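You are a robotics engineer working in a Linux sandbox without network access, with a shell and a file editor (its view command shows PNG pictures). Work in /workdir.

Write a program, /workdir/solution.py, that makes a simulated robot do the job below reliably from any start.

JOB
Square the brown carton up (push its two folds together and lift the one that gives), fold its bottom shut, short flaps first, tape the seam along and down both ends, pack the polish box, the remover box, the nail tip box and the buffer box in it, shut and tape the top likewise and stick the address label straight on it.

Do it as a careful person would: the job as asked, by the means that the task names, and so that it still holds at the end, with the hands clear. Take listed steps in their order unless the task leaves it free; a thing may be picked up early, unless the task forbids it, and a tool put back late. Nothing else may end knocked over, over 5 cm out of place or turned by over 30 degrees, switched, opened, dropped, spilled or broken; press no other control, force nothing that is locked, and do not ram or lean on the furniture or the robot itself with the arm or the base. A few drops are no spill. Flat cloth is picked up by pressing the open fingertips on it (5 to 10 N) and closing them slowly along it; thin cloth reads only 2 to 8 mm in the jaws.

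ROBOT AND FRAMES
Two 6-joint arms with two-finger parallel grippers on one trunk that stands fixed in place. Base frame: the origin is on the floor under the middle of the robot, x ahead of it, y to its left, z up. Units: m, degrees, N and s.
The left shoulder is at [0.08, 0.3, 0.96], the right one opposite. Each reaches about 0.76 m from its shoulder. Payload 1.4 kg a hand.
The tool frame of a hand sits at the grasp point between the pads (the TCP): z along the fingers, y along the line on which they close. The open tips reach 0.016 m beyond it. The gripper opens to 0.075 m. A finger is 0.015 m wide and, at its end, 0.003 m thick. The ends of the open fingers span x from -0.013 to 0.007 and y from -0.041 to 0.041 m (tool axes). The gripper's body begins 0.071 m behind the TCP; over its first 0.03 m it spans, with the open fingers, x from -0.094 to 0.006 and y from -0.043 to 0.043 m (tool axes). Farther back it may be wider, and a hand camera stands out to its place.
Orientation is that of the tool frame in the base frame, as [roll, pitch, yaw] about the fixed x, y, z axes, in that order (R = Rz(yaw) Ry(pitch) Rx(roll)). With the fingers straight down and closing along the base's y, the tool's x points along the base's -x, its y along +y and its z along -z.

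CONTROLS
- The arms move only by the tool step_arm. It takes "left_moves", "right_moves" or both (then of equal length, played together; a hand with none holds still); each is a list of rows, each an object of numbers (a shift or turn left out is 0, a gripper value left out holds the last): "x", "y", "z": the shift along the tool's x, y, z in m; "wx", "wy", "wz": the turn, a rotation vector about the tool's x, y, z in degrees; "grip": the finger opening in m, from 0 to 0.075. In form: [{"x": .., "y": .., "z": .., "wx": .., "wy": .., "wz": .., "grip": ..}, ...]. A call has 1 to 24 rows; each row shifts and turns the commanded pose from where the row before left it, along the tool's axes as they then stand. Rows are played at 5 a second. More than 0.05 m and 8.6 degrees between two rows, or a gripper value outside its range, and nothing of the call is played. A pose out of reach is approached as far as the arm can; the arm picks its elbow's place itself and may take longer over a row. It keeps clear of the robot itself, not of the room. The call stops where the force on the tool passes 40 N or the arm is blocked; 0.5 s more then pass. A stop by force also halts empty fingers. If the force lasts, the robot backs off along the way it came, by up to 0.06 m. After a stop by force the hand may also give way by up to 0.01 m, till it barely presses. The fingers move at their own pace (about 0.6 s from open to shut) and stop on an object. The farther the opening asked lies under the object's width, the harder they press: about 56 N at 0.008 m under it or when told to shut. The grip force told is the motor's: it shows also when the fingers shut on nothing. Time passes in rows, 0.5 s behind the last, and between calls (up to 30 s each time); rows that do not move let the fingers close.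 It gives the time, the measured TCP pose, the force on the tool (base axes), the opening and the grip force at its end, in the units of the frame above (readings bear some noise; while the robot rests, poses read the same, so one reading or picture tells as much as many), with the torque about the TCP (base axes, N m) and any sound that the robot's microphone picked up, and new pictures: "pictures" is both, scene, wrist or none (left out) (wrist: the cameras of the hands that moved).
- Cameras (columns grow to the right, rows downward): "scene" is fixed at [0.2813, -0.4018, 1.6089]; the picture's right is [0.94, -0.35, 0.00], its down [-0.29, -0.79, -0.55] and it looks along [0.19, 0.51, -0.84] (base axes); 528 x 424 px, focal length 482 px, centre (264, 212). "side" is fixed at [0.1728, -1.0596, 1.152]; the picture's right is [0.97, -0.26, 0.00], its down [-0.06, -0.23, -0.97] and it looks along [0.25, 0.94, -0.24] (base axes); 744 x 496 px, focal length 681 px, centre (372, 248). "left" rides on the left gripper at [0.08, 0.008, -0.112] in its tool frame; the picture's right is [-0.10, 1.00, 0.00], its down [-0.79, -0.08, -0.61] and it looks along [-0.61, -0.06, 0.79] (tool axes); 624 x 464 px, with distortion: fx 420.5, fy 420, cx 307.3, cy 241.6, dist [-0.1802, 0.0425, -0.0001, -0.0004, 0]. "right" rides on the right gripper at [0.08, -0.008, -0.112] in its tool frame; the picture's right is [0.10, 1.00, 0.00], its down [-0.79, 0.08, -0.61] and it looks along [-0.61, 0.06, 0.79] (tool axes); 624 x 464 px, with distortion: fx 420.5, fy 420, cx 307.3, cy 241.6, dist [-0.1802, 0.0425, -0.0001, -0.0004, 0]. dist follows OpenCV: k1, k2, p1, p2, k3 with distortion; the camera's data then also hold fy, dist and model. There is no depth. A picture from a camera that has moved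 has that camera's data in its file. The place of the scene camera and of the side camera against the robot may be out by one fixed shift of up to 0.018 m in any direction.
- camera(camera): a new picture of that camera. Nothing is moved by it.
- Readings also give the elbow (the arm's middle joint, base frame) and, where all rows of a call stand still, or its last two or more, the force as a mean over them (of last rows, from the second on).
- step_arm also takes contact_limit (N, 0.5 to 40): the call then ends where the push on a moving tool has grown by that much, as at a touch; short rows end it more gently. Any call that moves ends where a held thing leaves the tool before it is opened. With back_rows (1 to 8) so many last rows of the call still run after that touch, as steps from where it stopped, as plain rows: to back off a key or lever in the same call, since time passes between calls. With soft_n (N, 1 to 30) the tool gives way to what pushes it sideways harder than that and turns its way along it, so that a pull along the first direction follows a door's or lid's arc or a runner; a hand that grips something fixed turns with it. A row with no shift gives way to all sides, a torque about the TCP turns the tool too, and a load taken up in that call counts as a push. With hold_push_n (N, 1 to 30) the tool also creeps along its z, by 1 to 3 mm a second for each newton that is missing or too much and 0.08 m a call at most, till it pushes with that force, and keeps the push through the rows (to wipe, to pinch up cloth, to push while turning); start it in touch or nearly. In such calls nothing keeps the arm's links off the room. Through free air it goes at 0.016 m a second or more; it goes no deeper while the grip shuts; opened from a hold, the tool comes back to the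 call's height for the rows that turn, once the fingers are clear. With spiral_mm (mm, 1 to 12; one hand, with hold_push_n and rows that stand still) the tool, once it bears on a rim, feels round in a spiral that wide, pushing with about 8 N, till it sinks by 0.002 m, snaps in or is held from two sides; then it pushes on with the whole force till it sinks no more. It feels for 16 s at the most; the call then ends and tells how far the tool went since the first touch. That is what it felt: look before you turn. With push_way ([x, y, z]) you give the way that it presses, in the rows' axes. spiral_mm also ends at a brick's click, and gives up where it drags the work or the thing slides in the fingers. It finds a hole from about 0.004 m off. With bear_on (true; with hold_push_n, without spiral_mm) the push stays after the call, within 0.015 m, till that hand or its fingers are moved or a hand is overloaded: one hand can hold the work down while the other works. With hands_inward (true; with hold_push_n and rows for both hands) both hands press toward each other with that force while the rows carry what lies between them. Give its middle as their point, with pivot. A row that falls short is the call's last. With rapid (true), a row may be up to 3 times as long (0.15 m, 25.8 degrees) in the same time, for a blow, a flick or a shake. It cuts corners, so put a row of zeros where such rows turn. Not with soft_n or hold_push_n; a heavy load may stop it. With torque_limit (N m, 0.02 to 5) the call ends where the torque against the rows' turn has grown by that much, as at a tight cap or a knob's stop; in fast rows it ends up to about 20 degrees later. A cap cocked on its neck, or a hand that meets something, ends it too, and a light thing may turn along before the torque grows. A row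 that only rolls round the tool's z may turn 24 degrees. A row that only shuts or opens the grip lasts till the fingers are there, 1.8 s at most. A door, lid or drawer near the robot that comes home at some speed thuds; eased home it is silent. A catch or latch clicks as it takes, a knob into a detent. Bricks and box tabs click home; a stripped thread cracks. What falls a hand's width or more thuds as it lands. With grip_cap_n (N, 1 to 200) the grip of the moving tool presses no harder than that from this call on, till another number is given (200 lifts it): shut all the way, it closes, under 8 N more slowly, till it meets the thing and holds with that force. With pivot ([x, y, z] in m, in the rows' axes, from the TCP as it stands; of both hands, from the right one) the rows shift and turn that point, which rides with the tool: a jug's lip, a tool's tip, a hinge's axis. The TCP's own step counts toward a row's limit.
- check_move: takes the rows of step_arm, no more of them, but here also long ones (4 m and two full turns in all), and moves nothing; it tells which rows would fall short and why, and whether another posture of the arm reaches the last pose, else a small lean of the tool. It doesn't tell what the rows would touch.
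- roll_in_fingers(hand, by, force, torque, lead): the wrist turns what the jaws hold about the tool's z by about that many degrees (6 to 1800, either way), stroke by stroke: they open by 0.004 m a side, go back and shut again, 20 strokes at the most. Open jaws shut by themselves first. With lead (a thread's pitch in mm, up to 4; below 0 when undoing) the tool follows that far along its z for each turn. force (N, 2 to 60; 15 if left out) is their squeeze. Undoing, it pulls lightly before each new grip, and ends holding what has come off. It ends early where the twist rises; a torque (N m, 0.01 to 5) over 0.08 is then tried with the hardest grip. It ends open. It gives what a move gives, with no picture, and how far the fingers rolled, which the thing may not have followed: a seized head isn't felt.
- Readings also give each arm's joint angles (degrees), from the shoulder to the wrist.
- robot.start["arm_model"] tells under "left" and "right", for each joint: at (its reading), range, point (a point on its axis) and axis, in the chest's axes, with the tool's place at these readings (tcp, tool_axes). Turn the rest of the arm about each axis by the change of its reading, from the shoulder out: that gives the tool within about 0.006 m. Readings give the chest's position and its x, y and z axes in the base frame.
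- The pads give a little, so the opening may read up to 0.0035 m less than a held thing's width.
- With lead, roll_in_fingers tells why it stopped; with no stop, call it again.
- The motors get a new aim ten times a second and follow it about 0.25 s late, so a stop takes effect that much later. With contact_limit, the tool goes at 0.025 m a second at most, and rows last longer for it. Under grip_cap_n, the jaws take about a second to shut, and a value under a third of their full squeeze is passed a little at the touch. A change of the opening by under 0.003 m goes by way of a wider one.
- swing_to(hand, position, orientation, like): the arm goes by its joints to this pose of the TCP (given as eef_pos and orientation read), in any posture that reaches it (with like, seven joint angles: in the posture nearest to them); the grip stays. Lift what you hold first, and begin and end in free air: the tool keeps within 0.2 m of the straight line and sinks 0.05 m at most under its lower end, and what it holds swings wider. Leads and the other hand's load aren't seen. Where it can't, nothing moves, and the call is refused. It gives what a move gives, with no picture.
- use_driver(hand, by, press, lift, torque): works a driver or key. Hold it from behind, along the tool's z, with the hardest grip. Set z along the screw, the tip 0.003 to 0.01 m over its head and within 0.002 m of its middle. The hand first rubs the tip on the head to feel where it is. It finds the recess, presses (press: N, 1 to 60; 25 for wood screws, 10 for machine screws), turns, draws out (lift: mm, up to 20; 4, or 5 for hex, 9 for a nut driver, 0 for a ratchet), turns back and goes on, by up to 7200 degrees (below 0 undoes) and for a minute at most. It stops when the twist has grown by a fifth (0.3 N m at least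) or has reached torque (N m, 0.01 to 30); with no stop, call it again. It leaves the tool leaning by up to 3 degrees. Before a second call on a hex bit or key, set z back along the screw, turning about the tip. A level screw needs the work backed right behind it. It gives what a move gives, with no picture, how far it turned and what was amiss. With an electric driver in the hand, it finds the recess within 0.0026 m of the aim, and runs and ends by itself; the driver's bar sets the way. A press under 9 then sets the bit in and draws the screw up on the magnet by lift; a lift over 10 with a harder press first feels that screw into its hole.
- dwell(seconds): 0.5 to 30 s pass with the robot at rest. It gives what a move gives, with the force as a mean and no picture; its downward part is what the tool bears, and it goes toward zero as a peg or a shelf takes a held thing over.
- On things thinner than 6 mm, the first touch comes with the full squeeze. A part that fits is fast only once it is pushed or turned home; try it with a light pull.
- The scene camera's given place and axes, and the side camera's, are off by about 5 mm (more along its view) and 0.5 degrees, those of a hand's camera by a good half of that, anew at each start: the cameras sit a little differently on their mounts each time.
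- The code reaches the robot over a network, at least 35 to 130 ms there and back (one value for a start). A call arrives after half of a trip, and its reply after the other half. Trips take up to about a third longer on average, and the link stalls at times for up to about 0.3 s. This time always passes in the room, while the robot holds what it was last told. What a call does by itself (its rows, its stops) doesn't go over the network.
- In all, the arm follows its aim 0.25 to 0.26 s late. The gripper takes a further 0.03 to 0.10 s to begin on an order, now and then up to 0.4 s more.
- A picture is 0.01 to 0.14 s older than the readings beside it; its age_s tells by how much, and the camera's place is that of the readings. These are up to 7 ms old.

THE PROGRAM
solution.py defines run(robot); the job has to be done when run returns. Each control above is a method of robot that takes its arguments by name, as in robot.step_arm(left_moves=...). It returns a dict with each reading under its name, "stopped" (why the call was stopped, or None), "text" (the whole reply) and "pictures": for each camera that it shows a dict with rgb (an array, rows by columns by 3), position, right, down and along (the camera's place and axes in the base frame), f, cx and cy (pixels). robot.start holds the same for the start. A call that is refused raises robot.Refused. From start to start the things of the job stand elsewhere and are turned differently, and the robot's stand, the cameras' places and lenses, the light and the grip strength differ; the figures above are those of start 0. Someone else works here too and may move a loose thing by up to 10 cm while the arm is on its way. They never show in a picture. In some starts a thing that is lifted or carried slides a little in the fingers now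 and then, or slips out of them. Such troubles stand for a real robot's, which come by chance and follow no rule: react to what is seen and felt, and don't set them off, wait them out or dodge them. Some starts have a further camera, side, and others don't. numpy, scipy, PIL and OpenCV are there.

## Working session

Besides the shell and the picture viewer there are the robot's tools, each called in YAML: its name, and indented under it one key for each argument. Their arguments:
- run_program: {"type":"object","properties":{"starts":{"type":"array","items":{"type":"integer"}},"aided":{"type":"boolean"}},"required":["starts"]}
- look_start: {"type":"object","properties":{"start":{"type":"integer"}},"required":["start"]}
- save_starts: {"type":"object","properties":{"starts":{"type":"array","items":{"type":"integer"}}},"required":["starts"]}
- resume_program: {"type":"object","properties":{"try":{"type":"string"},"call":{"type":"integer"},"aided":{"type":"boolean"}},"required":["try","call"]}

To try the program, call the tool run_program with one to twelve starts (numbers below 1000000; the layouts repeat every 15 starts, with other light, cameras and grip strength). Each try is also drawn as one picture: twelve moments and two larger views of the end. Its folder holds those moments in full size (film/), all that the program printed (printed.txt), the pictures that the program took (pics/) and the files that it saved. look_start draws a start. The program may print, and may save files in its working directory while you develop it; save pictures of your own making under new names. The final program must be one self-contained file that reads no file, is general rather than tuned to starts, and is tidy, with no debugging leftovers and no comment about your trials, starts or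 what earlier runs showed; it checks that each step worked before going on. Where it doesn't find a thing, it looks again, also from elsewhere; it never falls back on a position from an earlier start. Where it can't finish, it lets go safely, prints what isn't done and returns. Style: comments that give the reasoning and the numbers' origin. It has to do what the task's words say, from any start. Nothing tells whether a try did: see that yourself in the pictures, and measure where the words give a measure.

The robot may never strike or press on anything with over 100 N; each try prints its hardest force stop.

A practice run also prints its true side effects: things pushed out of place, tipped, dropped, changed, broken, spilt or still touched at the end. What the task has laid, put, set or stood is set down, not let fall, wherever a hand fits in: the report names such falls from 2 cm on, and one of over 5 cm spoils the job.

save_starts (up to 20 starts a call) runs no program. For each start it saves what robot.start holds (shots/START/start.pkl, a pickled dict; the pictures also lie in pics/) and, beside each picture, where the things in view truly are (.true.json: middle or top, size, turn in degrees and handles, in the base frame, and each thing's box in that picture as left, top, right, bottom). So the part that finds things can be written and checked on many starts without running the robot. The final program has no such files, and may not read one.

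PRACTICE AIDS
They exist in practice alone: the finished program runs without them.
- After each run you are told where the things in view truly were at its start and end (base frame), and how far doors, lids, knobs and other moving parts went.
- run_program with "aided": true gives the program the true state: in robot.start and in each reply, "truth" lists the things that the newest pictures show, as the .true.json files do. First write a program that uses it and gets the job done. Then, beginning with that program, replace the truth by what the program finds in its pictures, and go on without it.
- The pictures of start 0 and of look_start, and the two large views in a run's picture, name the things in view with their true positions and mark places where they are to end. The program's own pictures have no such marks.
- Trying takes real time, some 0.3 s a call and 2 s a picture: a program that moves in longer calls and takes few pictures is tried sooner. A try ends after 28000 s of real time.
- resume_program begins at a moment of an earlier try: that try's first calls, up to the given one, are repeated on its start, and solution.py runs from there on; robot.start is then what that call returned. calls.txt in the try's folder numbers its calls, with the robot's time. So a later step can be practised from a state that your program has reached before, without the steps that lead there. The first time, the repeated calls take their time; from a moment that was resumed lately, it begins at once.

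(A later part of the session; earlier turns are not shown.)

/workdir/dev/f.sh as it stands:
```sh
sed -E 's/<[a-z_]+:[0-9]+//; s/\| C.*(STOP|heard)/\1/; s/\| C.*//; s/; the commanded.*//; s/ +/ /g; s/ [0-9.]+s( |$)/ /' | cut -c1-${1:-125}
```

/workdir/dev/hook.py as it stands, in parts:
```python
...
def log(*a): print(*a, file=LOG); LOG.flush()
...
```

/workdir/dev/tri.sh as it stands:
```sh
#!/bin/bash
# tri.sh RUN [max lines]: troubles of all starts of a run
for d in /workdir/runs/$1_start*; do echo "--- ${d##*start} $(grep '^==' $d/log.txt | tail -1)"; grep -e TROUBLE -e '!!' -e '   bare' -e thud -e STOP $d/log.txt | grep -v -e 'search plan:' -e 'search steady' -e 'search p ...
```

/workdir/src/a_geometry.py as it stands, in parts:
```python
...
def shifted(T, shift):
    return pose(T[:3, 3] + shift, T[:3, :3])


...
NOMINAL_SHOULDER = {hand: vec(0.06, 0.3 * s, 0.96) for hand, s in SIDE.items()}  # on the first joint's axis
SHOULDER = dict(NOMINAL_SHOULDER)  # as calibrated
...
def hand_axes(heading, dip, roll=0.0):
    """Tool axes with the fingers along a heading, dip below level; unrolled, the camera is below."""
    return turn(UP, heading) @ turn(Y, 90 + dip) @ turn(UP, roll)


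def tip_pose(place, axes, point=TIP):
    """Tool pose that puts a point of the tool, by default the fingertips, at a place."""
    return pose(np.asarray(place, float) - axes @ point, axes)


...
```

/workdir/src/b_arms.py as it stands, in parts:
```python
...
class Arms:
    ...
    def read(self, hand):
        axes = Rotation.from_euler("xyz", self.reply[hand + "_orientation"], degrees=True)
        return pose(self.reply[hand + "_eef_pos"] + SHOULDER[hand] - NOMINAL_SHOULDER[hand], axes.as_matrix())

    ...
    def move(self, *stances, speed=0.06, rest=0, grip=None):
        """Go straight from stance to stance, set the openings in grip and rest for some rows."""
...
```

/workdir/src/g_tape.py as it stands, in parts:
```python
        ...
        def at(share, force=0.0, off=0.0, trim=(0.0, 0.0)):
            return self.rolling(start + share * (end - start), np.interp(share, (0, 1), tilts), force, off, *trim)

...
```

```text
truly, at the start (base frame, m): brown carton middle [0.328, -0.053, 0.742], turned -78.0 degrees; polish box middle [0.563, 0.154, 0.763], turned 85.0 degrees; brown carton inside top [0.287, -0.062, 0.818], turned -78.0 degrees; remover box middle [0.48, 0.161, 0.765], turned 85.0 degrees; nail tip box middle [0.573, 0.277, 0.757], turned 85.0 degrees; buffer box middle [0.49, 0.283, 0.759], turned 85.0 degrees; address label middle [0.377, 0.245, 0.821], turned 85.0 degrees; brown carton left wall middle [0.322, -0.023, 0.748], turned to 2.0 degrees (shut 90.0, open 0.0); brown carton left bottom flap middle [0.241, -0.041, 0.748], turned to 0.0 degrees (shut 90.0, open 0.0); brown carton front bottom flap middle [0.244, -0.071, 0.742], turned to 0.0 degrees (shut 90.0, open 0.0); label feeder middle [0.339, 0.248, 0.783], turned 85.0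 degrees; brown carton back wall middle [0.36, -0.199, 0.751], turned to 178.0 degrees (shut 90.0, open 0.0); brown carton left top flap middle [0.402, -0.006, 0.748], turned to 0.0 degrees (shut 90.0, open 0.0); brown carton front top flap middle [0.413, -0.035, 0.742], turned to 0.0 degrees (shut 90.0, open 0.0); brown carton back bottom flap middle [0.276, -0.218, 0.751], turned to 0.0 degrees (shut 90.0, open 0.0); brown carton back top flap middle [0.444, -0.181, 0.751], turned to 0.0 degrees (shut 90.0, open 0.0)
truly, at the end (base frame, m): brown carton middle [0.424, -0.164, 0.79], turned -44.0 degrees; brown carton inside top [0.371, -0.219, 0.748], turned -44.0 degrees; address label middle [0.354, -0.251, 0.84], turned 44.0 degrees; brown carton back top flap middle [0.346, -0.249, 0.838], turned to 90.1 degrees (shut 90.0, open 0.0); brown carton right top flap middle [0.421, -0.268, 0.834], turned to 89.8 degrees (shut 90.0, open 0.0); brown carton front top flap middle [0.397, -0.191, 0.838], turned to 90.0 degrees (shut 90.0, open 0.0); brown carton left top flap middle [0.322, -0.172, 0.834], turned to 89.8 degrees (shut 90.0, open 0.0); brown carton back wall middle [0.319, -0.277, 0.79], turned to 91.1 degrees (shut 90.0, open 0.0); brown carton right wall middle [0.449, -0.294, 0.79], turned to 88.9 degrees (shut 90.0, open 0.0); label feeder middle [0.339, 0.248, 0.783], turned 85.0 degrees; red tape gun middle [0.334, -0.447, 0.775], turned 1.0 degrees; brown work board middle [0.337, -0.45, 0.743], turned -88.0 degrees; brown carton back bottom flap middle [0.346, -0.249, 0.742], turned to 90.0 degrees (shut 90.0, open 0.0); brown carton left wall middle [0.294, -0.146, 0.79], turned to 88.9 degrees (shut 90.0, open 0.0); green work board middle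 [0.443, 0.219, 0.743], turned 85.0 degrees; brown carton left bottom flap middle [0.322, -0.172, 0.745], turned to 89.7 degrees (shut 90.0, open 0.0)
truly, parts that move: brown carton left wall turns from 90 (shut) to 0 (open) degrees: 2 at the start, 2 to 135 on the way, 88.9 at the end; brown carton left bottom flap turns from 90 (shut) to 0 (open) degrees: 0 at the start, -5.8 to 97.7 on the way, 89.7 at the end; brown carton front bottom flap turns from 90 (shut) to 0 (open) degrees: 0 at the start, -1.5 to 90.3 on the way, 90 at the end; brown carton back wall turns from 90 (shut) to 0 (open) degrees: 178 at the start, 45 to 178 on the way, 91.1 at the end; brown carton left top flap turns from 90 (shut) to 0 (open) degrees: 0 at the start, -0.3 to 95.1 on the way, 89.8 at the end; brown carton front top flap turns from 90 (shut) to 0 (open) degrees: 0 at the start, 0 to 90.3 on the way, 90 at the end; brown carton back bottom flap turns from 90 (shut) to 0 (open) degrees: 0 at the start, -1.5 to 90.3 on the way, 90 at the end; brown carton back top flap turns from 90 (shut) to 0 (open) degrees: 0 at the start, -2.3 to 90.3 on the way, 90.1 at the end
C[ 0.371 -0.22   0.79 ] y46 p-90 r-0 w89 bB90 rB90 bT90 fT90 lT90 rT90

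start 19: the program ran to its end; ended at 1226 s after 571 calls; force stops 0; side effects: none; picture: runs/076_start19/film.png
truly, at the start (base frame, m): brown carton middle [0.455, -0.071, 0.742], turned -72.0 degrees; polish box middle [0.424, 0.329, 0.763], turned -77.0 degrees; brown carton inside top [0.415, -0.084, 0.818], turned -72.0 degrees; remover box middle [0.505, 0.347, 0.765], turned -77.0 degrees; nail tip box middle [0.451, 0.209, 0.757], turned -77.0 degrees; buffer box middle [0.532, 0.227, 0.759], turned -77.0 degrees; address label middle [0.629, 0.298, 0.821], turned -77.0 degrees; brown carton left bottom flap middle [0.367, -0.068, 0.748], turned to 0.0 degrees (shut 90.0, open 0.0); brown carton front bottom flap middle [0.373, -0.098, 0.742], turned to 0.0 degrees (shut 90.0, open 0.0); brown carton left wall middle [0.445, -0.043, 0.748], turned to 2.0 degrees (shut 90.0, open 0.0); green work board middle [0.558, 0.302, 0.743], turned -77.0 degrees; brown carton left top flap middle [0.524, -0.017, 0.748], turned to 0.0 degrees (shut 90.0, open 0.0); brown carton back bottom flap middle [0.419, -0.24, 0.751], turned to 0.0 degrees (shut 90.0, open 0.0); brown carton front top flap middle [0.537, -0.045, 0.742], turned to 0.0 degrees (shut 90.0, open 0.0); brown carton right bottom flap middle [0.432, -0.268, 0.744], turned to -0.0 degrees (shut 90.0, open 0.0); brown carton back wall middle [0.501, -0.214, 0.751], turned to 178.0 degrees (shut 90.0, open 0.0)
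truly, at the end (base frame, m): brown carton middle [0.529, -0.094, 0.79], turned -104.0 degrees; address label middle [0.431, -0.023, 0.84], turned 165.0 degrees; brown carton right top flap middle [0.438, -0.143, 0.834], turned to 89.8 degrees (shut 90.0, open 0.0); brown carton right wall middle [0.429, -0.18, 0.79], turned to 89.6 degrees (shut 90.0, open 0.0); red tape gun middle [0.488, -0.444, 0.775], turned -2.0 degrees; brown carton back top flap middle [0.417, -0.067, 0.838], turned to 90.1 degrees (shut 90.0, open 0.0); brown carton front top flap middle [0.492, -0.085, 0.838], turned to 90.0 degrees (shut 90.0, open 0.0); brown work board middle [0.509, -0.446, 0.743], turned -91.0 degrees; green work board middle [0.558, 0.302, 0.743], turned -77.0 degrees; brown carton back wall middle [0.38, -0.058, 0.79], turned to 90.4 degrees (shut 90.0, open 0.0)
truly, parts that move: brown carton left bottom flap turns from 90 (shut) to 0 (open) degrees: 0 at the start, -3.9 to 98.3 on the way, 89.7 at the end; brown carton front bottom flap turns from 90 (shut) to 0 (open) degrees: 0 at the start, -1 to 90.3 on the way, 90.1 at the end; brown carton left wall turns from 90 (shut) to 0 (open) degrees: 2 at the start, 2 to 135 on the way, 89.6 at the end; brown carton left top flap turns from 90 (shut) to 0 (open) degrees: 0 at the start, -1 to 95 on the way, 89.8 at the end; brown carton back bottom flap turns from 90 (shut) to 0 (open) degrees: 0 at the start, -1 to 90.3 on the way, 89.8 at the end; brown carton front top flap turns from 90 (shut) to 0 (open) degrees: 0 at the start, -0.1 to 90.3 on the way, 90 at the end; brown carton right bottom flap turns from 90 (shut) to 0 (open) degrees: -0 at the start, -3.9 to 99.1 on the way, 89.7 at the end; brown carton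 back wall turns from 90 (shut) to 0 (open) degrees: 178 at the start, 45 to 178 on the way, 90.4 at the end
C[ 0.455 -0.076  0.79 ] y-14 p-90 r0 w90 bT90 fT90 rT90

start 20: the program ran to its end; ended at 1156 s after 539 calls; force stops 0; side effects: none; picture: runs/076_start20/film.png
truly, at the start (base frame, m): brown carton middle [0.482, -0.076, 0.742], turned -98.0 degrees; polish box middle [0.369, 0.24, 0.763], turned -91.0 degrees; brown carton inside top [0.44, -0.07, 0.818], turned -98.0 degrees; remover box middle [0.452, 0.239, 0.765], turned -91.0 degrees; nail tip box middle [0.366, 0.117, 0.757], turned -91.0 degrees; buffer box middle [0.449, 0.116, 0.759], turned -91.0 degrees; address label middle [0.56, 0.162, 0.821], turned -91.0 degrees; brown carton front bottom flap middle [0.396, -0.064, 0.742], turned to 0.0 degrees (shut 90.0, open 0.0); brown carton left bottom flap middle [0.405, -0.034, 0.748], turned to 0.0 degrees (shut 90.0, open 0.0); brown carton back bottom flap middle [0.374, -0.212, 0.751], turned to 0.0 degrees (shut 90.0, open 0.0); green work board middle [0.493, 0.183, 0.743], turned -91.0 degrees; brown carton right bottom flap middle [0.374, -0.242, 0.744], turned to -0.0 degrees (shut 90.0, open 0.0); brown carton left wall middle [0.486, -0.046, 0.748], turned to 2.0 degrees (shut 90.0, open 0.0); brown carton back wall middle [0.46, -0.225, 0.751], turned to 178.0 degrees (shut 90.0, open 0.0); label feeder middle [0.598, 0.161, 0.783], turned -91.0 degrees; brown carton right wall middle [0.455, -0.255, 0.744], turned to 2.0 degrees (shut 90.0, open 0.0)
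truly, at the end (base frame, m): brown carton middle [0.484, -0.152, 0.79], turned -106.0 degrees; address label middle [0.39, -0.075, 0.84], turned 164.0 degrees; brown carton right top flap middle [0.391, -0.196, 0.834], turned to 89.8 degrees (shut 90.0, open 0.0); brown carton right wall middle [0.38, -0.233, 0.79], turned to 90.0 degrees (shut 90.0, open 0.0); brown carton front top flap middle [0.447, -0.141, 0.838], turned to 90.1 degrees (shut 90.0, open 0.0); brown carton back top flap middle [0.373, -0.119, 0.838], turned to 90.1 degrees (shut 90.0, open 0.0); red tape gun middle [0.462, -0.46, 0.775], turned -4.0 degrees; brown carton back wall middle [0.336, -0.109, 0.79], turned to 90.0 degrees (shut 90.0, open 0.0); brown carton left top flap middle [0.429, -0.064, 0.834], turned to 89.8 degrees (shut 90.0, open 0.0); brown work board middle [0.488, -0.464, 0.743], turned -93.0 degrees; green work board middle [0.493, 0.183, 0.743], turned -91.0 degrees
truly, parts that move: brown carton front bottom flap turns from 90 (shut) to 0 (open) degrees: 0 at the start, 0 to 90.3 on the way, 90 at the end; brown carton left bottom flap turns from 90 (shut) to 0 (open) degrees: 0 at the start, -4 to 98.7 on the way, 89.7 at the end; brown carton back bottom flap turns from 90 (shut) to 0 (open) degrees: 0 at the start, -2.6 to 90.3 on the way, 90 at the end; brown carton right bottom flap turns from 90 (shut) to 0 (open) degrees: -0 at the start, -7.7 to 97.5 on the way, 89.7 at the end; brown carton left wall turns from 90 (shut) to 0 (open) degrees: 2 at the start, 2 to 135 on the way, 90 at the end; brown carton back wall turns from 90 (shut) to 0 (open) degrees: 178 at the start, 45 to 178 on the way, 90 at the end; brown carton right wall turns from 90 (shut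) to 0 (open) degrees: 2 at the start, 2 to 135 on the way, 90 at the end; brown carton right top flap turns from 90 (shut) to 0 (open) degrees: -0 at the start, -0.7 to 92.9 on the way, 89.8 at the end
C[ 0.41 -0.13  0.79] y-16 p-90 r-0 w90 bT90 fT90 lT90 rT90

start 21: the program ran to its end; ended at 1201 s after 575 calls; force stops 0; side effects: none; picture: runs/076_start21/film.png
truly, at the start (base frame, m): brown carton middle [0.379, -0.103, 0.742], turned -99.0 degrees; polish box middle [0.382, 0.11, 0.763], turned -14.0 degrees; brown carton inside top [0.338, -0.096, 0.818], turned -99.0 degrees; remover box middle [0.402, 0.191, 0.765], turned -14.0 degrees; nail tip box middle [0.502, 0.081, 0.757], turned -14.0 degrees; buffer box middle [0.522, 0.161, 0.759], turned -14.0 degrees; address label middle [0.501, 0.28, 0.821], turned -14.0 degrees; brown carton left bottom flap middle [0.303, -0.059, 0.748], turned to 0.0 degrees (shut 90.0, open 0.0); brown carton front bottom flap middle [0.294, -0.088, 0.742], turned to 0.0 degrees (shut 90.0, open 0.0); brown carton left wall middle [0.384, -0.073, 0.748], turned to 2.0 degrees (shut 90.0, open 0.0); brown carton back bottom flap middle [0.27, -0.236, 0.751], turned to 0.0 degrees (shut 90.0, open 0.0); brown carton left top flap middle [0.466, -0.086, 0.748], turned to 0.0 degrees (shut 90.0, open 0.0); brown carton back wall middle [0.355, -0.25, 0.751], turned to 178.0 degrees (shut 90.0, open 0.0); brown carton front top flap middle [0.465, -0.117, 0.742], turned to 0.0 degrees (shut 90.0, open 0.0); brown carton right bottom flap middle [0.269, -0.267, 0.744], turned to -0.0 degrees (shut 90.0, open 0.0); brown carton right wall middle [0.35, -0.28, 0.744], turned to 2.0 degrees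 (shut 90.0, open 0.0)
truly, at the end (base frame, m): brown carton middle [0.448, -0.154, 0.79], turned -79.0 degrees; brown carton inside top [0.373, -0.169, 0.748], turned -79.0 degrees; address label middle [0.331, -0.134, 0.84], turned -170.0 degrees; brown carton right top flap middle [0.386, -0.237, 0.834], turned to 89.7 degrees (shut 90.0, open 0.0); brown carton back top flap middle [0.335, -0.178, 0.838], turned to 90.0 degrees (shut 90.0, open 0.0); brown carton right wall middle [0.394, -0.275, 0.79], turned to 89.7 degrees (shut 90.0, open 0.0); brown carton front top flap middle [0.411, -0.162, 0.838], turned to 90.0 degrees (shut 90.0, open 0.0); brown carton back wall middle [0.297, -0.185, 0.79], turned to 90.3 degrees (shut 90.0, open 0.0); brown carton left top flap middle [0.359, -0.102, 0.834], turned to 89.7 degrees (shut 90.0, open 0.0); label feeder middle [0.511, 0.317, 0.783], turned -14.0 degrees; red tape gun middle [0.428, -0.49, 0.775], turned -7.0 degrees; brown carton back bottom flap middle [0.335, -0.178, 0.742], turned to 90.0 degrees (shut 90.0, open 0.0); brown work board middle [0.454, -0.498, 0.743], turned -96.0 degrees; green work board middle [0.466, 0.218, 0.743], turned -14.0 degrees; brown carton front bottom flap middle [0.411, -0.162, 0.742], turned to 90.0 degrees (shut 90.0, open 0.0); brown carton left wall middle [0.352, -0.065, 0.79], turned to 89.7 degrees (shut 90.0, open 0.0)
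truly, parts that move: brown carton left bottom flap turns from 90 (shut) to 0 (open) degrees: 0 at the start, -4 to 99.4 on the way, 89.7 at the end; brown carton front bottom flap turns from 90 (shut) to 0 (open) degrees: 0 at the start, -1.9 to 90.3 on the way, 90 at the end; brown carton left wall turns from 90 (shut) to 0 (open) degrees: 2 at the start, 2 to 135 on the way, 89.7 at the end; brown carton back bottom flap turns from 90 (shut) to 0 (open) degrees: 0 at the start, -0.1 to 90.3 on the way, 90 at the end; brown carton left top flap turns from 90 (shut) to 0 (open) degrees: 0 at the start, -1.1 to 99.3 on the way, 89.7 at the end; brown carton back wall turns from 90 (shut) to 0 (open) degrees: 178 at the start, 45 to 178 on the way, 90.3 at the end; brown carton front top flap turns from 90 (shut) to 0 (open) degrees: 0 at the start, 0 to 90.3 on the way, 90 at the end; brown carton right bottom flap turns from 90 (shut) to 0 (open) degrees: -0 at the start, -9.1 to 96.3 on the way, 89.7 at the end
C[ 0.373 -0.17   0.79 ] y11 p-90 r0 w90 bB90 fB90 bT90 fT90 lT90 rT90

start 22: the program ran to its end; ended at 320 s after 145 calls; force stops 0; side effects: order gun is still touched; picture: runs/076_start22/film.png
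truly, at the start (base frame, m): brown carton middle [0.502, -0.121, 0.742], turned -67.0 degrees; polish box middle [0.523, 0.099, 0.763], turned 9.0 degrees; brown carton inside top [0.464, -0.137, 0.818], turned -67.0 degrees; remover box middle [0.51, 0.181, 0.765], turned 9.0 degrees; nail tip box middle [0.645, 0.119, 0.757], turned 9.0 degrees; buffer box middle [0.632, 0.201, 0.759], turned 9.0 degrees; address label middle [0.567, 0.302, 0.821], turned 9.0 degrees; brown carton left bottom flap middle [0.415, -0.125, 0.748], turned to 0.0 degrees (shut 90.0, open 0.0); brown carton front bottom flap middle [0.423, -0.154, 0.742], turned to 0.0 degrees (shut 90.0, open 0.0); brown carton left wall middle [0.491, -0.093, 0.748], turned to 2.0 degrees (shut 90.0, open 0.0); green work board middle [0.558, 0.232, 0.743], turned 9.0 degrees; brown carton back bottom flap middle [0.481, -0.292, 0.751], turned to 0.0 degrees (shut 90.0, open 0.0); label feeder middle [0.561, 0.339, 0.783], turned 9.0 degrees; brown carton left top flap middle [0.567, -0.061, 0.748], turned to 0.0 degrees (shut 90.0, open 0.0); brown carton right bottom flap middle [0.496, -0.319, 0.744], turned to -0.0 degrees (shut 90.0, open 0.0); brown carton front top flap middle [0.582, -0.087, 0.742], turned to 0.0 degrees (shut 90.0, open 0.0)
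truly, at the end (base frame, m): brown carton middle [0.383, -0.061, 0.864], turned -99.0 degrees; polish box middle [0.523, 0.099, 0.763], turned 9.0 degrees; brown carton inside top [0.459, -0.073, 0.906], turned -99.0 degrees; remover box middle [0.51, 0.181, 0.765], turned 9.0 degrees; nail tip box middle [0.645, 0.119, 0.757], turned 9.0 degrees; buffer box middle [0.632, 0.201, 0.759], turned 9.0 degrees; address label middle [0.567, 0.302, 0.821], turned 9.0 degrees; brown carton left bottom flap middle [0.468, -0.008, 0.909], turned to 88.7 degrees (shut 90.0, open 0.0); brown carton front bottom flap middle [0.414, -0.066, 0.935], turned to 52.7 degrees (shut 90.0, open 0.0); brown carton back bottom flap middle [0.504, -0.086, 0.935], turned to 52.8 degrees (shut 90.0, open 0.0); red tape gun middle [0.604, -0.494, 0.898], turned 1.0 degrees; brown carton left wall middle [0.475, 0.03, 0.864], turned to 87.6 degrees (shut 90.0, open 0.0); brown carton right bottom flap middle [0.45, -0.144, 0.909], turned to 88.7 degrees (shut 90.0, open 0.0); brown carton back wall middle [0.534, -0.09, 0.864], turned to 92.4 degrees (shut 90.0, open 0.0); brown carton left top flap middle [0.475, 0.03, 0.782], turned to 0.0 degrees (shut 90.0, open 0.0); brown carton right wall middle [0.443, -0.181, 0.864], turned to 87.6 degrees (shut 90.0, open 0.0)
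truly, parts that move: brown carton left bottom flap turns from 90 (shut) to 0 (open) degrees: 0 at the start, 0 to 94.6 on the way, 88.7 at the end; brown carton front bottom flap turns from 90 (shut) to 0 (open) degrees: 0 at the start, -0.5 to 90.3 on the way, 52.7 at the end; brown carton left wall turns from 90 (shut) to 0 (open) degrees: 2 at the start, 2 to 135.1 on the way, 87.6 at the end; brown carton back bottom flap turns from 90 (shut) to 0 (open) degrees: 0 at the start, -0.6 to 90.3 on the way, 52.8 at the end; brown carton left top flap turns from 90 (shut) to 0 (open) degrees: 0 at the start, 0 to 0 on the way, 0 at the end; brown carton right bottom flap turns from 90 (shut) to 0 (open) degrees: -0 at the start, -4.5 to 95.8 on the way, 88.7 at the end; brown carton front top flap turns from 90 (shut) to 0 (open) degrees: 0 at the start, 0 to 0.7 on the way, 0.7 at the end; brown carton back wall turns from 90 (shut) to 0 (open) degrees: 178 at the start, 45 to 178 on the way, 92.4 at the end
FAILED tape_seam Trouble('stopped in row 8 (right hand): the arm was blocked; the commanded pose is now the measured 
C[ 0.459 -0.076  0.864] y-9 p90 r0 w88 bB53 fB53 lB89 rB89 lT0

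start 23: the program ran to its end; ended at 1368 s after 635 calls; force stops 0; side effects: none; picture: runs/076_start23/film.png
truly, at the start (base frame, m): brown carton middle [0.408, -0.027, 0.742], turned -79.0 degrees; polish box middle [0.51, 0.195, 0.763], turned 72.0 degrees; brown carton inside top [0.367, -0.035, 0.818], turned -79.0 degrees; remover box middle [0.431, 0.22, 0.765], turned 72.0 degrees; nail tip box middle [0.548, 0.312, 0.757], turned 72.0 degrees; buffer box middle [0.469, 0.337, 0.759], turned 72.0 degrees; address label middle [0.35, 0.326, 0.821], turned 72.0 degrees; label feeder middle [0.313, 0.337, 0.783], turned 72.0 degrees; brown carton left bottom flap middle [0.321, -0.014, 0.748], turned to 0.0 degrees (shut 90.0, open 0.0); brown carton front bottom flap middle [0.323, -0.044, 0.742], turned to 0.0 degrees (shut 90.0, open 0.0); green work board middle [0.408, 0.286, 0.743], turned 72.0 degrees; brown carton left wall middle [0.402, 0.002, 0.748], turned to 2.0 degrees (shut 90.0, open 0.0); brown carton back bottom flap middle [0.352, -0.191, 0.751], turned to 0.0 degrees (shut 90.0, open 0.0); brown carton right bottom flap middle [0.362, -0.22, 0.744], turned to -0.0 degrees (shut 90.0, open 0.0); brown carton back wall middle [0.437, -0.174, 0.751], turned to 178.0 degrees (shut 90.0, open 0.0); brown carton left top flap middle [0.483, 0.018, 0.748], turned to 0.0 degrees (shut 90.0, open 0.0)
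truly, at the end (base frame, m): brown carton middle [0.374, -0.103, 0.79], turned -56.0 degrees; brown carton inside top [0.31, -0.147, 0.748], turned -56.0 degrees; address label middle [0.3, -0.189, 0.84], turned 33.0 degrees; brown carton right top flap middle [0.35, -0.207, 0.834], turned to 89.7 degrees (shut 90.0, open 0.0); label feeder middle [0.314, 0.337, 0.783], turned 72.0 degrees; brown carton back top flap middle [0.282, -0.174, 0.838], turned to 90.0 degrees (shut 90.0, open 0.0); brown carton right wall middle [0.372, -0.238, 0.79], turned to 87.5 degrees (shut 90.0, open 0.0); red tape gun middle [0.37, -0.428, 0.775], turned 7.0 degrees; brown carton front top flap middle [0.342, -0.125, 0.838], turned to 89.9 degrees (shut 90.0, open 0.0); brown carton back wall middle [0.25, -0.195, 0.79], turned to 92.5 degrees (shut 90.0, open 0.0); green work board middle [0.408, 0.286, 0.743], turned 72.0 degrees; brown work board middle [0.393, -0.429, 0.743], turned -82.0 degrees; brown carton left top flap middle [0.275, -0.092, 0.834], turned to 89.7 degrees (shut 90.0, open 0.0)
truly, parts that move: brown carton left bottom flap turns from 90 (shut) to 0 (open) degrees: 0 at the start, -5.2 to 97.9 on the way, 89.7 at the end; brown carton front bottom flap turns from 90 (shut) to 0 (open) degrees: 0 at the start, -0.5 to 90.3 on the way, 90 at the end; brown carton left wall turns from 90 (shut) to 0 (open) degrees: 2 at the start, 2 to 135 on the way, 87.5 at the end; brown carton back bottom flap turns from 90 (shut) to 0 (open) degrees: 0 at the start, -1.4 to 90.3 on the way, 90 at the end; brown carton right bottom flap turns from 90 (shut) to 0 (open) degrees: -0 at the start, -6.1 to 98.1 on the way, 89.7 at the end; brown carton back wall turns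 from 90 (shut) to 0 (open) degrees: 178 at the start, 45 to 178 on the way, 92.5 at the end; brown carton left top flap turns from 90 (shut) to 0 (open) degrees: 0 at the start, -0.4 to 90.7 on the way, 89.7 at the end; brown carton right wall turns from 90 (shut) to 0 (open) degrees: 2 at the start, 2 to 135 on the way, 87.5 at the end
C[ 0.312 -0.149  0.79 ] y34 p-90 r-0 w88 bT90 fT90 lT90 rT90

start 25: the program ran to its end; ended at 1201 s after 572 calls; force stops 0; side effects: none; picture: runs/076_start25/film.png
truly, at the start (base frame, m): brown carton middle [0.526, 0.018, 0.742], turned -107.0 degrees; polish box middle [0.396, 0.402, 0.763], turned -91.0 degrees; brown carton inside top [0.485, 0.03, 0.818], turned -107.0 degrees; remover box middle [0.479, 0.4, 0.765], turned -91.0 degrees; nail tip box middle [0.394, 0.279, 0.757], turned -91.0 degrees; buffer box middle [0.477, 0.277, 0.759], turned -91.0 degrees; address label middle [0.588, 0.324, 0.821], turned -91.0 degrees; brown carton back bottom flap middle [0.398, -0.099, 0.751], turned to 0.0 degrees (shut 90.0, open 0.0); brown carton right bottom flap middle [0.393, -0.129, 0.744], turned to -0.0 degrees (shut 90.0, open 0.0); brown carton front bottom flap middle [0.443, 0.044, 0.742], turned to 0.0 degrees (shut 90.0, open 0.0); brown carton left bottom flap middle [0.456, 0.071, 0.748], turned to 0.0 degrees (shut 90.0, open 0.0); brown carton back wall middle [0.481, -0.125, 0.751], turned to 178.0 degrees (shut 90.0, open 0.0); brown carton right wall middle [0.472, -0.154, 0.744], turned to 2.0 degrees (shut 90.0, open 0.0); green work board middle [0.52, 0.345, 0.743], turned -91.0 degrees; brown carton left wall middle [0.535, 0.047, 0.748], turned to 2.0 degrees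 (shut 90.0, open 0.0); brown carton back top flap middle [0.563, -0.151, 0.751], turned to 0.0 degrees (shut 90.0, open 0.0)
truly, at the end (base frame, m): brown carton middle [0.485, 0.018, 0.79], turned -73.0 degrees; address label middle [0.366, 0.027, 0.84], turned -164.0 degrees; red tape gun middle [0.472, -0.417, 0.775], turned -9.0 degrees; brown carton left top flap middle [0.392, 0.062, 0.834], turned to 89.8 degrees (shut 90.0, open 0.0); brown carton right top flap middle [0.431, -0.07, 0.834], turned to 89.8 degrees (shut 90.0, open 0.0); brown work board middle [0.495, -0.425, 0.743], turned -98.0 degrees; green work board middle [0.52, 0.345, 0.743], turned -91.0 degrees; brown carton left wall middle [0.38, 0.098, 0.79], turned to 89.7 degrees (shut 90.0, open 0.0); brown carton right wall middle [0.442, -0.106, 0.79], turned to 89.7 degrees (shut 90.0, open 0.0); label feeder middle [0.626, 0.323, 0.783], turned -91.0 degrees; brown carton back top flap middle [0.375, -0.016, 0.838], turned to 90.1 degrees (shut 90.0, open 0.0)
truly, parts that move: brown carton back bottom flap turns from 90 (shut) to 0 (open) degrees: 0 at the start, -1.7 to 90.3 on the way, 90 at the end; brown carton right bottom flap turns from 90 (shut) to 0 (open) degrees: -0 at the start, -7.1 to 100.1 on the way, 89.7 at the end; brown carton front bottom flap turns from 90 (shut) to 0 (open) degrees: 0 at the start, -0.7 to 90.3 on the way, 90 at the end; brown carton left bottom flap turns from 90 (shut) to 0 (open) degrees: 0 at the start, -5.3 to 96.7 on the way, 89.7 at the end; brown carton back wall turns from 90 (shut) to 0 (open) degrees: 178 at the start, 45 to 178 on the way, 90.3 at the end; brown carton right wall turns from 90 (shut) to 0 (open) degrees: 2 at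 the start, 2 to 135 on the way, 89.7 at the end; brown carton left wall turns from 90 (shut) to 0 (open) degrees: 2 at the start, 2 to 135 on the way, 89.7 at the end; brown carton back top flap turns from 90 (shut) to 0 (open) degrees: 0 at the start, -1.7 to 90.3 on the way, 90.1 at the end
C[ 0.411 -0.004  0.79 ] y17 p-90 r-0 w90 bT90 lT90 rT90

start 27: the program ran to its end; ended at 358 s after 170 calls; force stops 0; side effects: none; picture: runs/076_start27/film.png
truly, at the start (base frame, m): polish box middle [0.333, 0.25, 0.763], turned -94.0 degrees; brown carton inside top [0.432, -0.087, 0.818], turned -112.0 degrees; remover box middle [0.416, 0.244, 0.765], turned -94.0 degrees; nail tip box middle [0.324, 0.128, 0.757], turned -94.0 degrees; buffer box middle [0.407, 0.122, 0.759], turned -94.0 degrees; address label middle [0.52, 0.162, 0.821], turned -94.0 degrees; brown carton front bottom flap middle [0.391, -0.07, 0.742], turned to 0.0 degrees (shut 90.0, open 0.0); brown carton back bottom flap middle [0.335, -0.21, 0.751], turned to 0.0 degrees (shut 90.0, open 0.0); brown carton left bottom flap middle [0.405, -0.044, 0.748], turned to 0.0 degrees (shut 90.0, open 0.0); brown carton right bottom flap middle [0.328, -0.239, 0.744], turned to -0.0 degrees (shut 90.0, open 0.0); green work board middle [0.454, 0.187, 0.743], turned -94.0 degrees; brown carton back wall middle [0.416, -0.241, 0.751], turned to 178.0 degrees (shut 90.0, open 0.0); brown carton left wall middle [0.482, -0.074, 0.748], turned to 2.0 degrees (shut 90.0, open 0.0); brown carton right wall middle [0.405, -0.27, 0.744], turned to 2.0 degrees (shut 90.0, open 0.0); label feeder middle [0.558, 0.159, 0.783], turned -94.0 degrees; brown carton left top flap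 middle [0.559, -0.104, 0.748], turned to 0.0 degrees (shut 90.0, open 0.0)
truly, at the end (base frame, m): brown carton middle [0.338, -0.041, 0.864], turned -65.0 degrees; polish box middle [0.333, 0.25, 0.763], turned -94.0 degrees; brown carton inside top [0.406, -0.009, 0.909], turned -65.0 degrees; remover box middle [0.416, 0.244, 0.765], turned -94.0 degrees; nail tip box middle [0.324, 0.128, 0.757], turned -94.0 degrees; buffer box middle [0.394, 0.149, 0.759], turned -87.0 degrees; address label middle [0.52, 0.162, 0.821], turned -94.0 degrees; brown carton left bottom flap middle [0.377, 0.051, 0.917], turned to 80.4 degrees (shut 90.0, open 0.0); brown carton front bottom flap middle [0.335, -0.042, 0.95], turned to -0.2 degrees (shut 90.0, open 0.0); brown carton right bottom flap middle [0.437, -0.073, 0.913], turned to 86.8 degrees (shut 90.0, open 0.0); brown carton left wall middle [0.364, 0.087, 0.867], turned to 88.3 degrees (shut 90.0, open 0.0); brown carton right wall middle [0.454, -0.107, 0.867], turned to 88.3 degrees (shut 90.0, open 0.0); brown carton back bottom flap middle [0.461, 0.012, 0.952], turned to 25.8 degrees (shut 90.0, open 0.0); brown carton left top flap middle [0.367, 0.087, 0.785], turned to 1.5 degrees (shut 90.0, open 0.0); brown carton right top flap middle [0.456, -0.106, 0.785], turned to 0.0 degrees (shut 90.0, open 0.0); brown carton back wall middle [0.479, 0.02, 0.87], turned to 91.7 degrees (shut 90.0, open 0.0)
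truly, parts that move: brown carton front bottom flap turns from 90 (shut) to 0 (open) degrees: 0 at the start, -0.2 to 0.1 on the way, -0.2 at the end; brown carton back bottom flap turns from 90 (shut) to 0 (open) degrees: 0 at the start, -1.2 to 50.1 on the way, 25.8 at the end; brown carton left bottom flap turns from 90 (shut) to 0 (open) degrees: 0 at the start, -4.6 to 103.6 on the way, 80.4 at the end; brown carton right bottom flap turns from 90 (shut) to 0 (open) degrees: -0 at the start, -7.6 to 105.2 on the way, 86.8 at the end; brown carton back wall turns from 90 (shut) to 0 (open) degrees: 178 at the start, 45 to 178 on the way, 91.7 at the end; brown carton left wall turns from 90 (shut) to 0 (open) degrees: 2 at the start, 2 to 135 on the way, 88.3 at the end; brown carton right wall turns from 90 (shut) to 0 (open) degrees: 2 at the start, 2 to 135 on the way, 88.3 at the end; brown carton left top flap turns from 90 (shut) to 0 (open) degrees: 0 at the start, 0 to 2 on the way, 1.5 at the end
FAILED shut_flaps Trouble('the flaps do not fold shut')
C[ 0.409 -0.01   0.867] y25 p88 r-0 w88 bB26 fB-0 lB80 rB87 lT2 rT0

start 29: the program ran to its end; ended at 1171 s after 574 calls; force stops 0; side effects: none; picture: runs/076_start29/film.png
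truly, at the start (base frame, m): brown carton middle [0.509, -0.017, 0.742], turned -106.0 degrees; polish box middle [0.437, 0.236, 0.763], turned -16.0 degrees; brown carton inside top [0.469, -0.005, 0.818], turned -106.0 degrees; remover box middle [0.46, 0.316, 0.765], turned -16.0 degrees; nail tip box middle [0.556, 0.202, 0.757], turned -16.0 degrees; buffer box middle [0.579, 0.282, 0.759], turned -16.0 degrees; address label middle [0.563, 0.401, 0.821], turned -16.0 degrees; brown carton front bottom flap middle [0.426, 0.007, 0.742], turned to 0.0 degrees (shut 90.0, open 0.0); brown carton back bottom flap middle [0.385, -0.137, 0.751], turned to 0.0 degrees (shut 90.0, open 0.0); brown carton left bottom flap middle [0.438, 0.035, 0.748], turned to 0.0 degrees (shut 90.0, open 0.0); brown carton right bottom flap middle [0.38, -0.167, 0.744], turned to -0.0 degrees (shut 90.0, open 0.0); brown carton back wall middle [0.468, -0.161, 0.751], turned to 178.0 degrees (shut 90.0, open 0.0); brown carton left wall middle [0.518, 0.012, 0.748], turned to 2.0 degrees (shut 90.0, open 0.0); green work board middle [0.525, 0.341, 0.743], turned -16.0 degrees; brown carton right wall middle [0.459, -0.19, 0.744], turned to 2.0 degrees (shut 90.0, open 0.0); brown carton left top flap middle [0.597, -0.011, 0.748], turned to 0.0 degrees (shut 90.0, open 0.0)
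truly, at the end (base frame, m): brown carton middle [0.544, -0.047, 0.79], turned -72.0 degrees; address label middle [0.424, -0.038, 0.84], turned -163.0 degrees; red tape gun middle [0.476, -0.372, 0.775], turned -2.0 degrees; brown carton right top flap middle [0.492, -0.136, 0.834], turned to 89.8 degrees (shut 90.0, open 0.0); brown carton back top flap middle [0.434, -0.082, 0.838], turned to 90.1 degrees (shut 90.0, open 0.0); brown carton right wall middle [0.503, -0.172, 0.79], turned to 89.8 degrees (shut 90.0, open 0.0); brown work board middle [0.511, -0.38, 0.743], turned -91.0 degrees; label feeder middle [0.573, 0.438, 0.783], turned -16.0 degrees; green work board middle [0.525, 0.341, 0.743], turned -16.0 degrees; brown carton back wall middle [0.398, -0.094, 0.79], turned to 90.2 degrees (shut 90.0, open 0.0); brown carton front top flap middle [0.508, -0.058, 0.838], turned to 90.0 degrees (shut 90.0, open 0.0)
truly, parts that move: brown carton front bottom flap turns from 90 (shut) to 0 (open) degrees: 0 at the start, -0.6 to 90.3 on the way, 90 at the end; brown carton back bottom flap turns from 90 (shut) to 0 (open) degrees: 0 at the start, -1.5 to 90.3 on the way, 90 at the end; brown carton left bottom flap turns from 90 (shut) to 0 (open) degrees: 0 at the start, -0.1 to 97 on the way, 89.7 at the end; brown carton right bottom flap turns from 90 (shut) to 0 (open) degrees: -0 at the start, -2 to 100.8 on the way, 89.7 at the end; brown carton back wall turns from 90 (shut) to 0 (open) degrees: 178 at the start, 45 to 178 on the way, 90.2 at the end; brown carton left wall turns from 90 (shut) to 0 (open) degrees: 2 at the start, 2 to 135 on the way, 89.8 at the end; brown carton right wall turns from 90 (shut) to 0 (open) degrees: 2 at the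 start, 2 to 135 on the way, 89.8 at the end; brown carton left top flap turns from 90 (shut) to 0 (open) degrees: 0 at the start, -0.2 to 97.5 on the way, 89.7 at the end
C[ 0.471 -0.07   0.79 ] y18 p-90 r0 w90 bT90 fT90 rT90
```

```bash
cd /workdir; cp -r src src_076; dev/tri.sh 076 7 | cut -c1-125
```

```text
--- 15 == clear_hands (call 695)
TROUBLE open_folds:1411 the fold did not give
TROUBLE take_gun:1703 the gun does not swivel between the fingers
--- 16 == clear_hands (call 737)
 search plan_tipping:1460 0.431 -0.0899 -1.85 -60.6 38 34.3 1 cost 12.99 !! 13.0s
 search shutting_spot:1534 0.486 -0.105 -12 -0.514 1.4 cost 2.21 !! 6.9s
 search plan_tipping:1460 0.409 -0.109 -8.55 -67 38 24 0.573 cost 3.94 !! 9.9s
TROUBLE plan:1942 the hand can't get at the nail tip box
 search shutting_spot:1534 0.42 -0.116 -14.7 25.7 4.54 cost 8.69 !! 5.7s
 search choose:813 30 cost 5.50 !! 0.3s
 search choose:813 6.85 cost 1.98 !! 0.3s
--- 17 == job.tape_seam( ) (call 485)
TROUBLE pinch:1500 a flap is not between the fingers
 search choose:813 4.53 cost 44.29 !! 0.4s
TROUBLE choose:815 the hands can't get at the work
 search choose:813 4.01 cost 34.39 !! 0.3s
TROUBLE choose:815 the hands can't get at the work
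 search choose:813 3.7 cost 28.61 !! 0.3s
TROUBLE pick:1950 the nail tip box is not between the fingers
--- 18 == clear_hands (call 586)
 search plan_tipping:1460 0.265 -0.0181 -1.26 -35.5 38 38 0.954 cost 2.84 !! 8.8s
 search plan_labelling:2081 0.365 -0.216 51.8 69.8 49.2 86 43.7 cost 2.68 !! 6.1s
--- 19 == clear_hands (call 570)
TROUBLE pick:1950 the remover box is not between the fingers
--- 20 == clear_hands (call 538)
--- 21 == clear_hands (call 574)
#262 t535 follow:841 L[.385 .036 .847] e[12 74 37] F[-1 0 0] w24 STOP 8 (left hand): the held thing left the tool
TROUBLE follow:841 8 (left hand): the held thing left the tool
--- 22 == tape_seam (call 129)
#140 t311 take_gun:1694 R[.599 -.519 .986] e[-2 0 -12] F[-1 1 1] w22 G(-7 -1 19 a-62) STOP 10 (right hand): the arm was block
#141 t313 take_gun:1695 R[.599 -.519 .986] e[0 0 0] F[0 0 0] w22 G(-7 -2 19 a-62) STOP 4 (right hand): the arm was blocked
#143 t315 take_gun:1700 R[.595 -.518 1.003] e[0 -2 -49] F[0 1 -5] w22 G(-10 -2 20 a-62) STOP 6 (right hand): the arm was bloc
TROUBLE take_gun:1700 6 (right hand): the arm was blocked
#144 t317 back_off:880 L[.463 -.051 .938] e[0 -2 3] F[0 0 2] w64 R[.593 -.517 .995] e[-2 0 -33] F[-1 0 -1] w22 STOP 4 (right 
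#145 t320 back_off:884 L[.469 -.005 .998] e[0 2 -2] F[0 1 0] w64 R[.589 -.516 1.001] e[-2 0 -49] F[-1 0 0] w22 STOP 8 (right 
TROUBLE back_off:884 8 (right hand): the arm was blocked
--- 23 == clear_hands (call 634)
 search plan_labelling:2081 0.309 -0.152 36.7 59.5 49.1 83.5 68.8 cost 1.72 !! 4.1s
 search choose:813 75.6 61.5 cost 3.21 !! 0.2s
--- 25 == clear_hands (call 571)
--- 27 == shut_flaps (call 84)
TROUBLE pinch:1500 a flap is not between the fingers
 search choose:813 5.23 cost 38.44 !! 0.3s
TROUBLE choose:815 the hands can't get at the work
 search choose:813 9.43 cost 74.86 !! 0.3s
TROUBLE choose:815 the hands can't get at the work
 search choose:813 5.39 cost 98.40 !! 0.6s
TROUBLE choose:815 the hands can't get at the work
--- 29 == clear_hands (call 573)
TROUBLE pick:1950 the buffer box is not between the fingers
```

```bash
cd /workdir; grep -h "^==" runs/07[12]_start7/log.txt | tr '\n' ' '; grep -l "^#61 t105 put_gun_back" runs/0*/log.txt; for r in 071 072; do grep -B2 -A2 "blocked" runs/${r}_start7/log.txt | dev/f.sh 170| head -12; done; grep "^#13[6-9]\|^#14[0-5]" runs/076_start22/log.txt | dev/f.sh 200; ls -d runs/*_start7 runs/*_start22; sed -n 1,200p dev/harness.py 2>/dev/null | head -5; ls dev | tr '\n' ' '
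```

```text
== survey (call 0) == probe(job,7) (call 48) == survey (call 0) == square_up (call 48) runs/071_start7/log.txt
 search plan_swing:1513 65 72 cost 0.00 
#60 t102 follow:786 R[.606 -.541 1.046] e[-4 0 -19] F[-2 1 -4] w22 
#61 t105 put_gun_back:1569 R[.601 -.54 .986] e[-8 0 -35] F[-1 1 -2] w22 G(-18 -13 -13 a-49) STOP stopped in row 8 (right hand): the arm was blocked
TROUBLE put_gun_back:1569 stopped in row 8 (right hand): the arm was blocked
^^^^^
 File "<string>", line 1, in <module>
--
 File "solution.py", line 367, in play
 raise Trouble(why)
<run_path>.Trouble: stopped in row 8 (right hand): the arm was blocked

 search plan_opening:1267 0 0 0 0.0193 14.2 12.4 72.8 67.1 cost 0.09 
#49 t89 follow:820 L[.442 .097 .928] e[-1 1 0] F[0 0 0] w75 R[.509 -.421 .951] e[2 -1 -3] F[2 0 0] w75 
#50 t92 follow:821 L[.481 -.003 .865] e[-1 0 1] F[0 -1 0] w0 R[.628 -.355 .871] e[10 -2 7] F[-5 1 0] w0 STOP stopped in row 7 (right hand): the arm was blocked
TROUBLE follow:821 stopped in row 7 (right hand): the arm was blocked
#51 t93 follow:821 L[.482 -.002 .864] e[0 0 0] F[-2 0 0] w0 R[.611 -.351 .861] e[-6 1 -6] F[1 0 0] w0 
#52 t94 travel:815 R[.601 -.35 .851] e[-14 2 -17] F[-3 0 -3] w0 STOP stopped in row 2 (right hand): the force on the tool passed its limit at 40 N (the reading 
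#137 t298 take_gun:1690 R[.425 -.5 .77 ] e[-1 0 1] F[0 1 0] w70 
#138 t303 take_gun:1691 R[.425 -.499 .769] e[0 1 1] F[0 1 0] w22 G(-5 -1 -6 a64) 
#139 t308 take_gun:1694 R[.54 -.511 .955] e[-4 2 -10] F[-1 1 -1] w22 G(-2 -0 17 a-32) 
#140 t311 take_gun:1694 R[.599 -.519 .986] e[-2 0 -12] F[-1 1 1] w22 G(-7 -1 19 a-62) STOP stopped in row 10 (right hand): the arm was blocked
#141 t313 take_gun:1695 R[.599 -.519 .986] e[0 0 0] F[0 0 0] w22 G(-7 -2 19 a-62) STOP stopped in row 4 (right hand): the arm was blocked
#143 t315 take_gun:1700 R[.595 -.518 1.003] e[0 -2 -49] F[0 1 -5] w22 G(-10 -2 20 a-62) STOP stopped in row 6 (right hand): the arm was blocked
#144 t317 back_off:880 L[.463 -.051 .938] e[0 -2 3] F[0 0 2] w64 R[.593 -.517 .995] e[-2 0 -33] F[-1 0 -1] w22 STOP stopped in row 4 (right hand): the arm was blocked
#145 t320 back_off:884 L[.469 -.005 .998] e[0 2 -2] F[0 1 0] w64 R[.589 -.516 1.001] e[-2 0 -49] F[-1 0 0] w22 STOP stopped in row 8 (right hand): the arm was blocked
runs/067_start7
runs/068_start7
runs/071_start7
runs/072_start7
runs/075_start22
runs/076_start22
all.py all.sh base.py bot0.py bot1.py build.py cal.py cam.py col.py colours.py crop.py d1.py d2.py d3.py dry.py dry.sh e1.py e10.py e11.py e12.py e13.py e14.py e15.py e16.py e17.py e18.py e19.py e2.py e3.py e4.py e5.py e6.py e7.py e8.py e9.py ed.py f.sh fit0.py gun.py guns.json hook.py last.sh lay.py ld.py lg.sh mk.sh mont.py new.sh off.py st.py tr.py tri.sh x1.py x10.py x11.py x12.py x13.py x14.py x2.py x3.py x4.py x5.py x6.py x7.py x8.py x9.py 
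```

```bash
cd /workdir; cat dev/build.py | head -50; cat > /tmp/x.py <<'E'
def probe(job):
    a=job.arms; R=a.robot
    def go(T):
        try: a.move({"right":T},speed=0.15,rest=2)
        except Trouble as t: pass
        d=(a.at("right")-shifted(a.read("right"),NOMINAL_SHOULDER["right"]-SHOULDER["right"]))[:3,3]
        log("  PROBE",np.round(1000*d),"%.0f"%(1000*np.linalg.norm(d)),"BLOCKED" if a.reply["stopped"] else "",a.reply["right_joint angles"])
    for dip in (90,60,45,30,20,10,0,-10):
        go(tip_pose((0.52,-0.4,1.02),hand_axes(0,dip)))
    log(a.reply["text"])
    for dip in (0,15,30,45):
        go(tip_pose((0.45,-0.15,1.1),hand_axes(60,dip)))
    for dip in (45,30,15,0):
        go(tip_pose((0.5,-0.1,1.1),hand_axes(0,dip)))
    for dip in (0,15,30):
        go(tip_pose((0.55,-0.55,1.0),hand_axes(-40,dip)))
E
python3 dev/build.py 'probe(job)' runs/076_start22/state_survey.txt extra=/tmp/x.py
```

```text
#!/usr/bin/env python3
"""build.py 'step;step' [state file] [snap=name:cam,..] [extra=file]  |  build.py final"""
import sys,glob,py_compile
src="".join(open(f).read() for f in sorted(glob.glob('/workdir/src/*.py')))
if sys.argv[1]=='final': src=''.join(l for l in src.splitlines(True) if not l.rstrip().endswith('# DEV'))
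else:
    state,snap,extra=None,[],''
    for a in sys.argv[2:]:
        if a.startswith('snap='): snap=[tuple(x.split(':')) for x in a[5:].split(',')]
        elif a.startswith('extra='): extra=open(a[6:]).read()
        else: n,state=open(a).read().split('\n'); print('resume at call',n)
    src+=open('/workdir/dev/hook.py').read()+extra+"\nSTEPS=%r\nSNAP=%r\nSTATE=%r\n"%(sys.argv[1].split(';'),snap,state)
open('/workdir/solution.py','w').write(src); py_compile.compile('/workdir/solution.py',doraise=True)
resume at call 50
```

resume_program:
  try: "076_start22"
  call: 50
  aided: true

```text
start 22: the program ran to its end; ended at 117 s after 19 calls; force stops 0; side effects: none; picture: runs/077_start22/film.png
truly, at the start (base frame, m): brown carton middle [0.502, -0.121, 0.742], turned -67.0 degrees; polish box middle [0.523, 0.099, 0.763], turned 9.0 degrees; brown carton inside top [0.464, -0.137, 0.818], turned -67.0 degrees; remover box middle [0.51, 0.181, 0.765], turned 9.0 degrees; nail tip box middle [0.645, 0.119, 0.757], turned 9.0 degrees; buffer box middle [0.632, 0.201, 0.759], turned 9.0 degrees; address label middle [0.567, 0.302, 0.821], turned 9.0 degrees; brown carton left bottom flap middle [0.415, -0.125, 0.748], turned to 0.0 degrees (shut 90.0, open 0.0); brown carton front bottom flap middle [0.423, -0.154, 0.742], turned to 0.0 degrees (shut 90.0, open 0.0); brown carton left wall middle [0.491, -0.093, 0.748], turned to 2.0 degrees (shut 90.0, open 0.0); green work board middle [0.558, 0.232, 0.743], turned 9.0 degrees; brown carton back bottom flap middle [0.481, -0.292, 0.751], turned to 0.0 degrees (shut 90.0, open 0.0); label feeder middle [0.561, 0.339, 0.783], turned 9.0 degrees; brown carton left top flap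 middle [0.567, -0.061, 0.748], turned to 0.0 degrees (shut 90.0, open 0.0); brown carton right bottom flap middle [0.496, -0.319, 0.744], turned to -0.0 degrees (shut 90.0, open 0.0); brown carton front top flap middle [0.582, -0.087, 0.742], turned to 0.0 degrees (shut 90.0, open 0.0)
truly, at the end (base frame, m): brown carton middle [0.502, -0.121, 0.742], turned -67.0 degrees; polish box middle [0.523, 0.099, 0.763], turned 9.0 degrees; brown carton inside top [0.464, -0.137, 0.818], turned -67.0 degrees; remover box middle [0.51, 0.181, 0.765], turned 9.0 degrees; nail tip box middle [0.645, 0.119, 0.757], turned 9.0 degrees; buffer box middle [0.632, 0.201, 0.759], turned 9.0 degrees; address label middle [0.567, 0.302, 0.821], turned 9.0 degrees; red tape gun middle [0.525, -0.491, 0.775], turned -7.0 degrees; brown work board middle [0.541, -0.498, 0.743], turned -97.0 degrees; green work board middle [0.558, 0.232, 0.743], turned 9.0 degrees; brown carton left wall middle [0.491, -0.093, 0.748], turned to 2.0 degrees (shut 90.0, open 0.0); label feeder middle [0.561, 0.339, 0.783], turned 9.0 degrees; brown carton left top flap middle [0.567, -0.061, 0.748], turned to 0.0 degrees (shut 90.0, open 0.0); brown carton left bottom flap middle [0.415, -0.125, 0.748], turned to 0.0 degrees (shut 90.0, open 0.0); brown carton right bottom flap middle [0.496, -0.319, 0.744], turned to -0.0 degrees (shut 90.0, open 0.0); brown carton back bottom flap middle [0.481, -0.292, 0.751], turned to 0.0 degrees (shut 90.0, open 0.0)
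truly, parts that move: brown carton left bottom flap turns from 90 (shut) to 0 (open) degrees: 0 at the start, 0 to 0 on the way, 0 at the end; brown carton front bottom flap turns from 90 (shut) to 0 (open) degrees: 0 at the start, 0 to 0 on the way, 0 at the end; brown carton left wall turns from 90 (shut) to 0 (open) degrees: 2 at the start, 2 to 2 on the way, 2 at the end; brown carton back bottom flap turns from 90 (shut) to 0 (open) degrees: 0 at the start, 0 to 0 on the way, 0 at the end; brown carton left top flap turns from 90 (shut) to 0 (open) degrees: 0 at the start, 0 to 0 on the way, 0 at the end; brown carton right bottom flap turns from 90 (shut) to 0 (open) degrees: -0 at the start, -0 to -0 on the way, -0 at the end; brown carton front top flap turns from 90 (shut) to 0 (open) degrees: 0 at the start, 0 to 0 on the way, 0 at the end; brown carton back wall turns from 90 (shut) to 0 (open) degrees: 178 at the start, 178 to 178 on the way, 178 at the end
C[ 0.532 -0.191  0.746] y23 p1 r1 w2 bB0 lB0 rB-0 lT0
```

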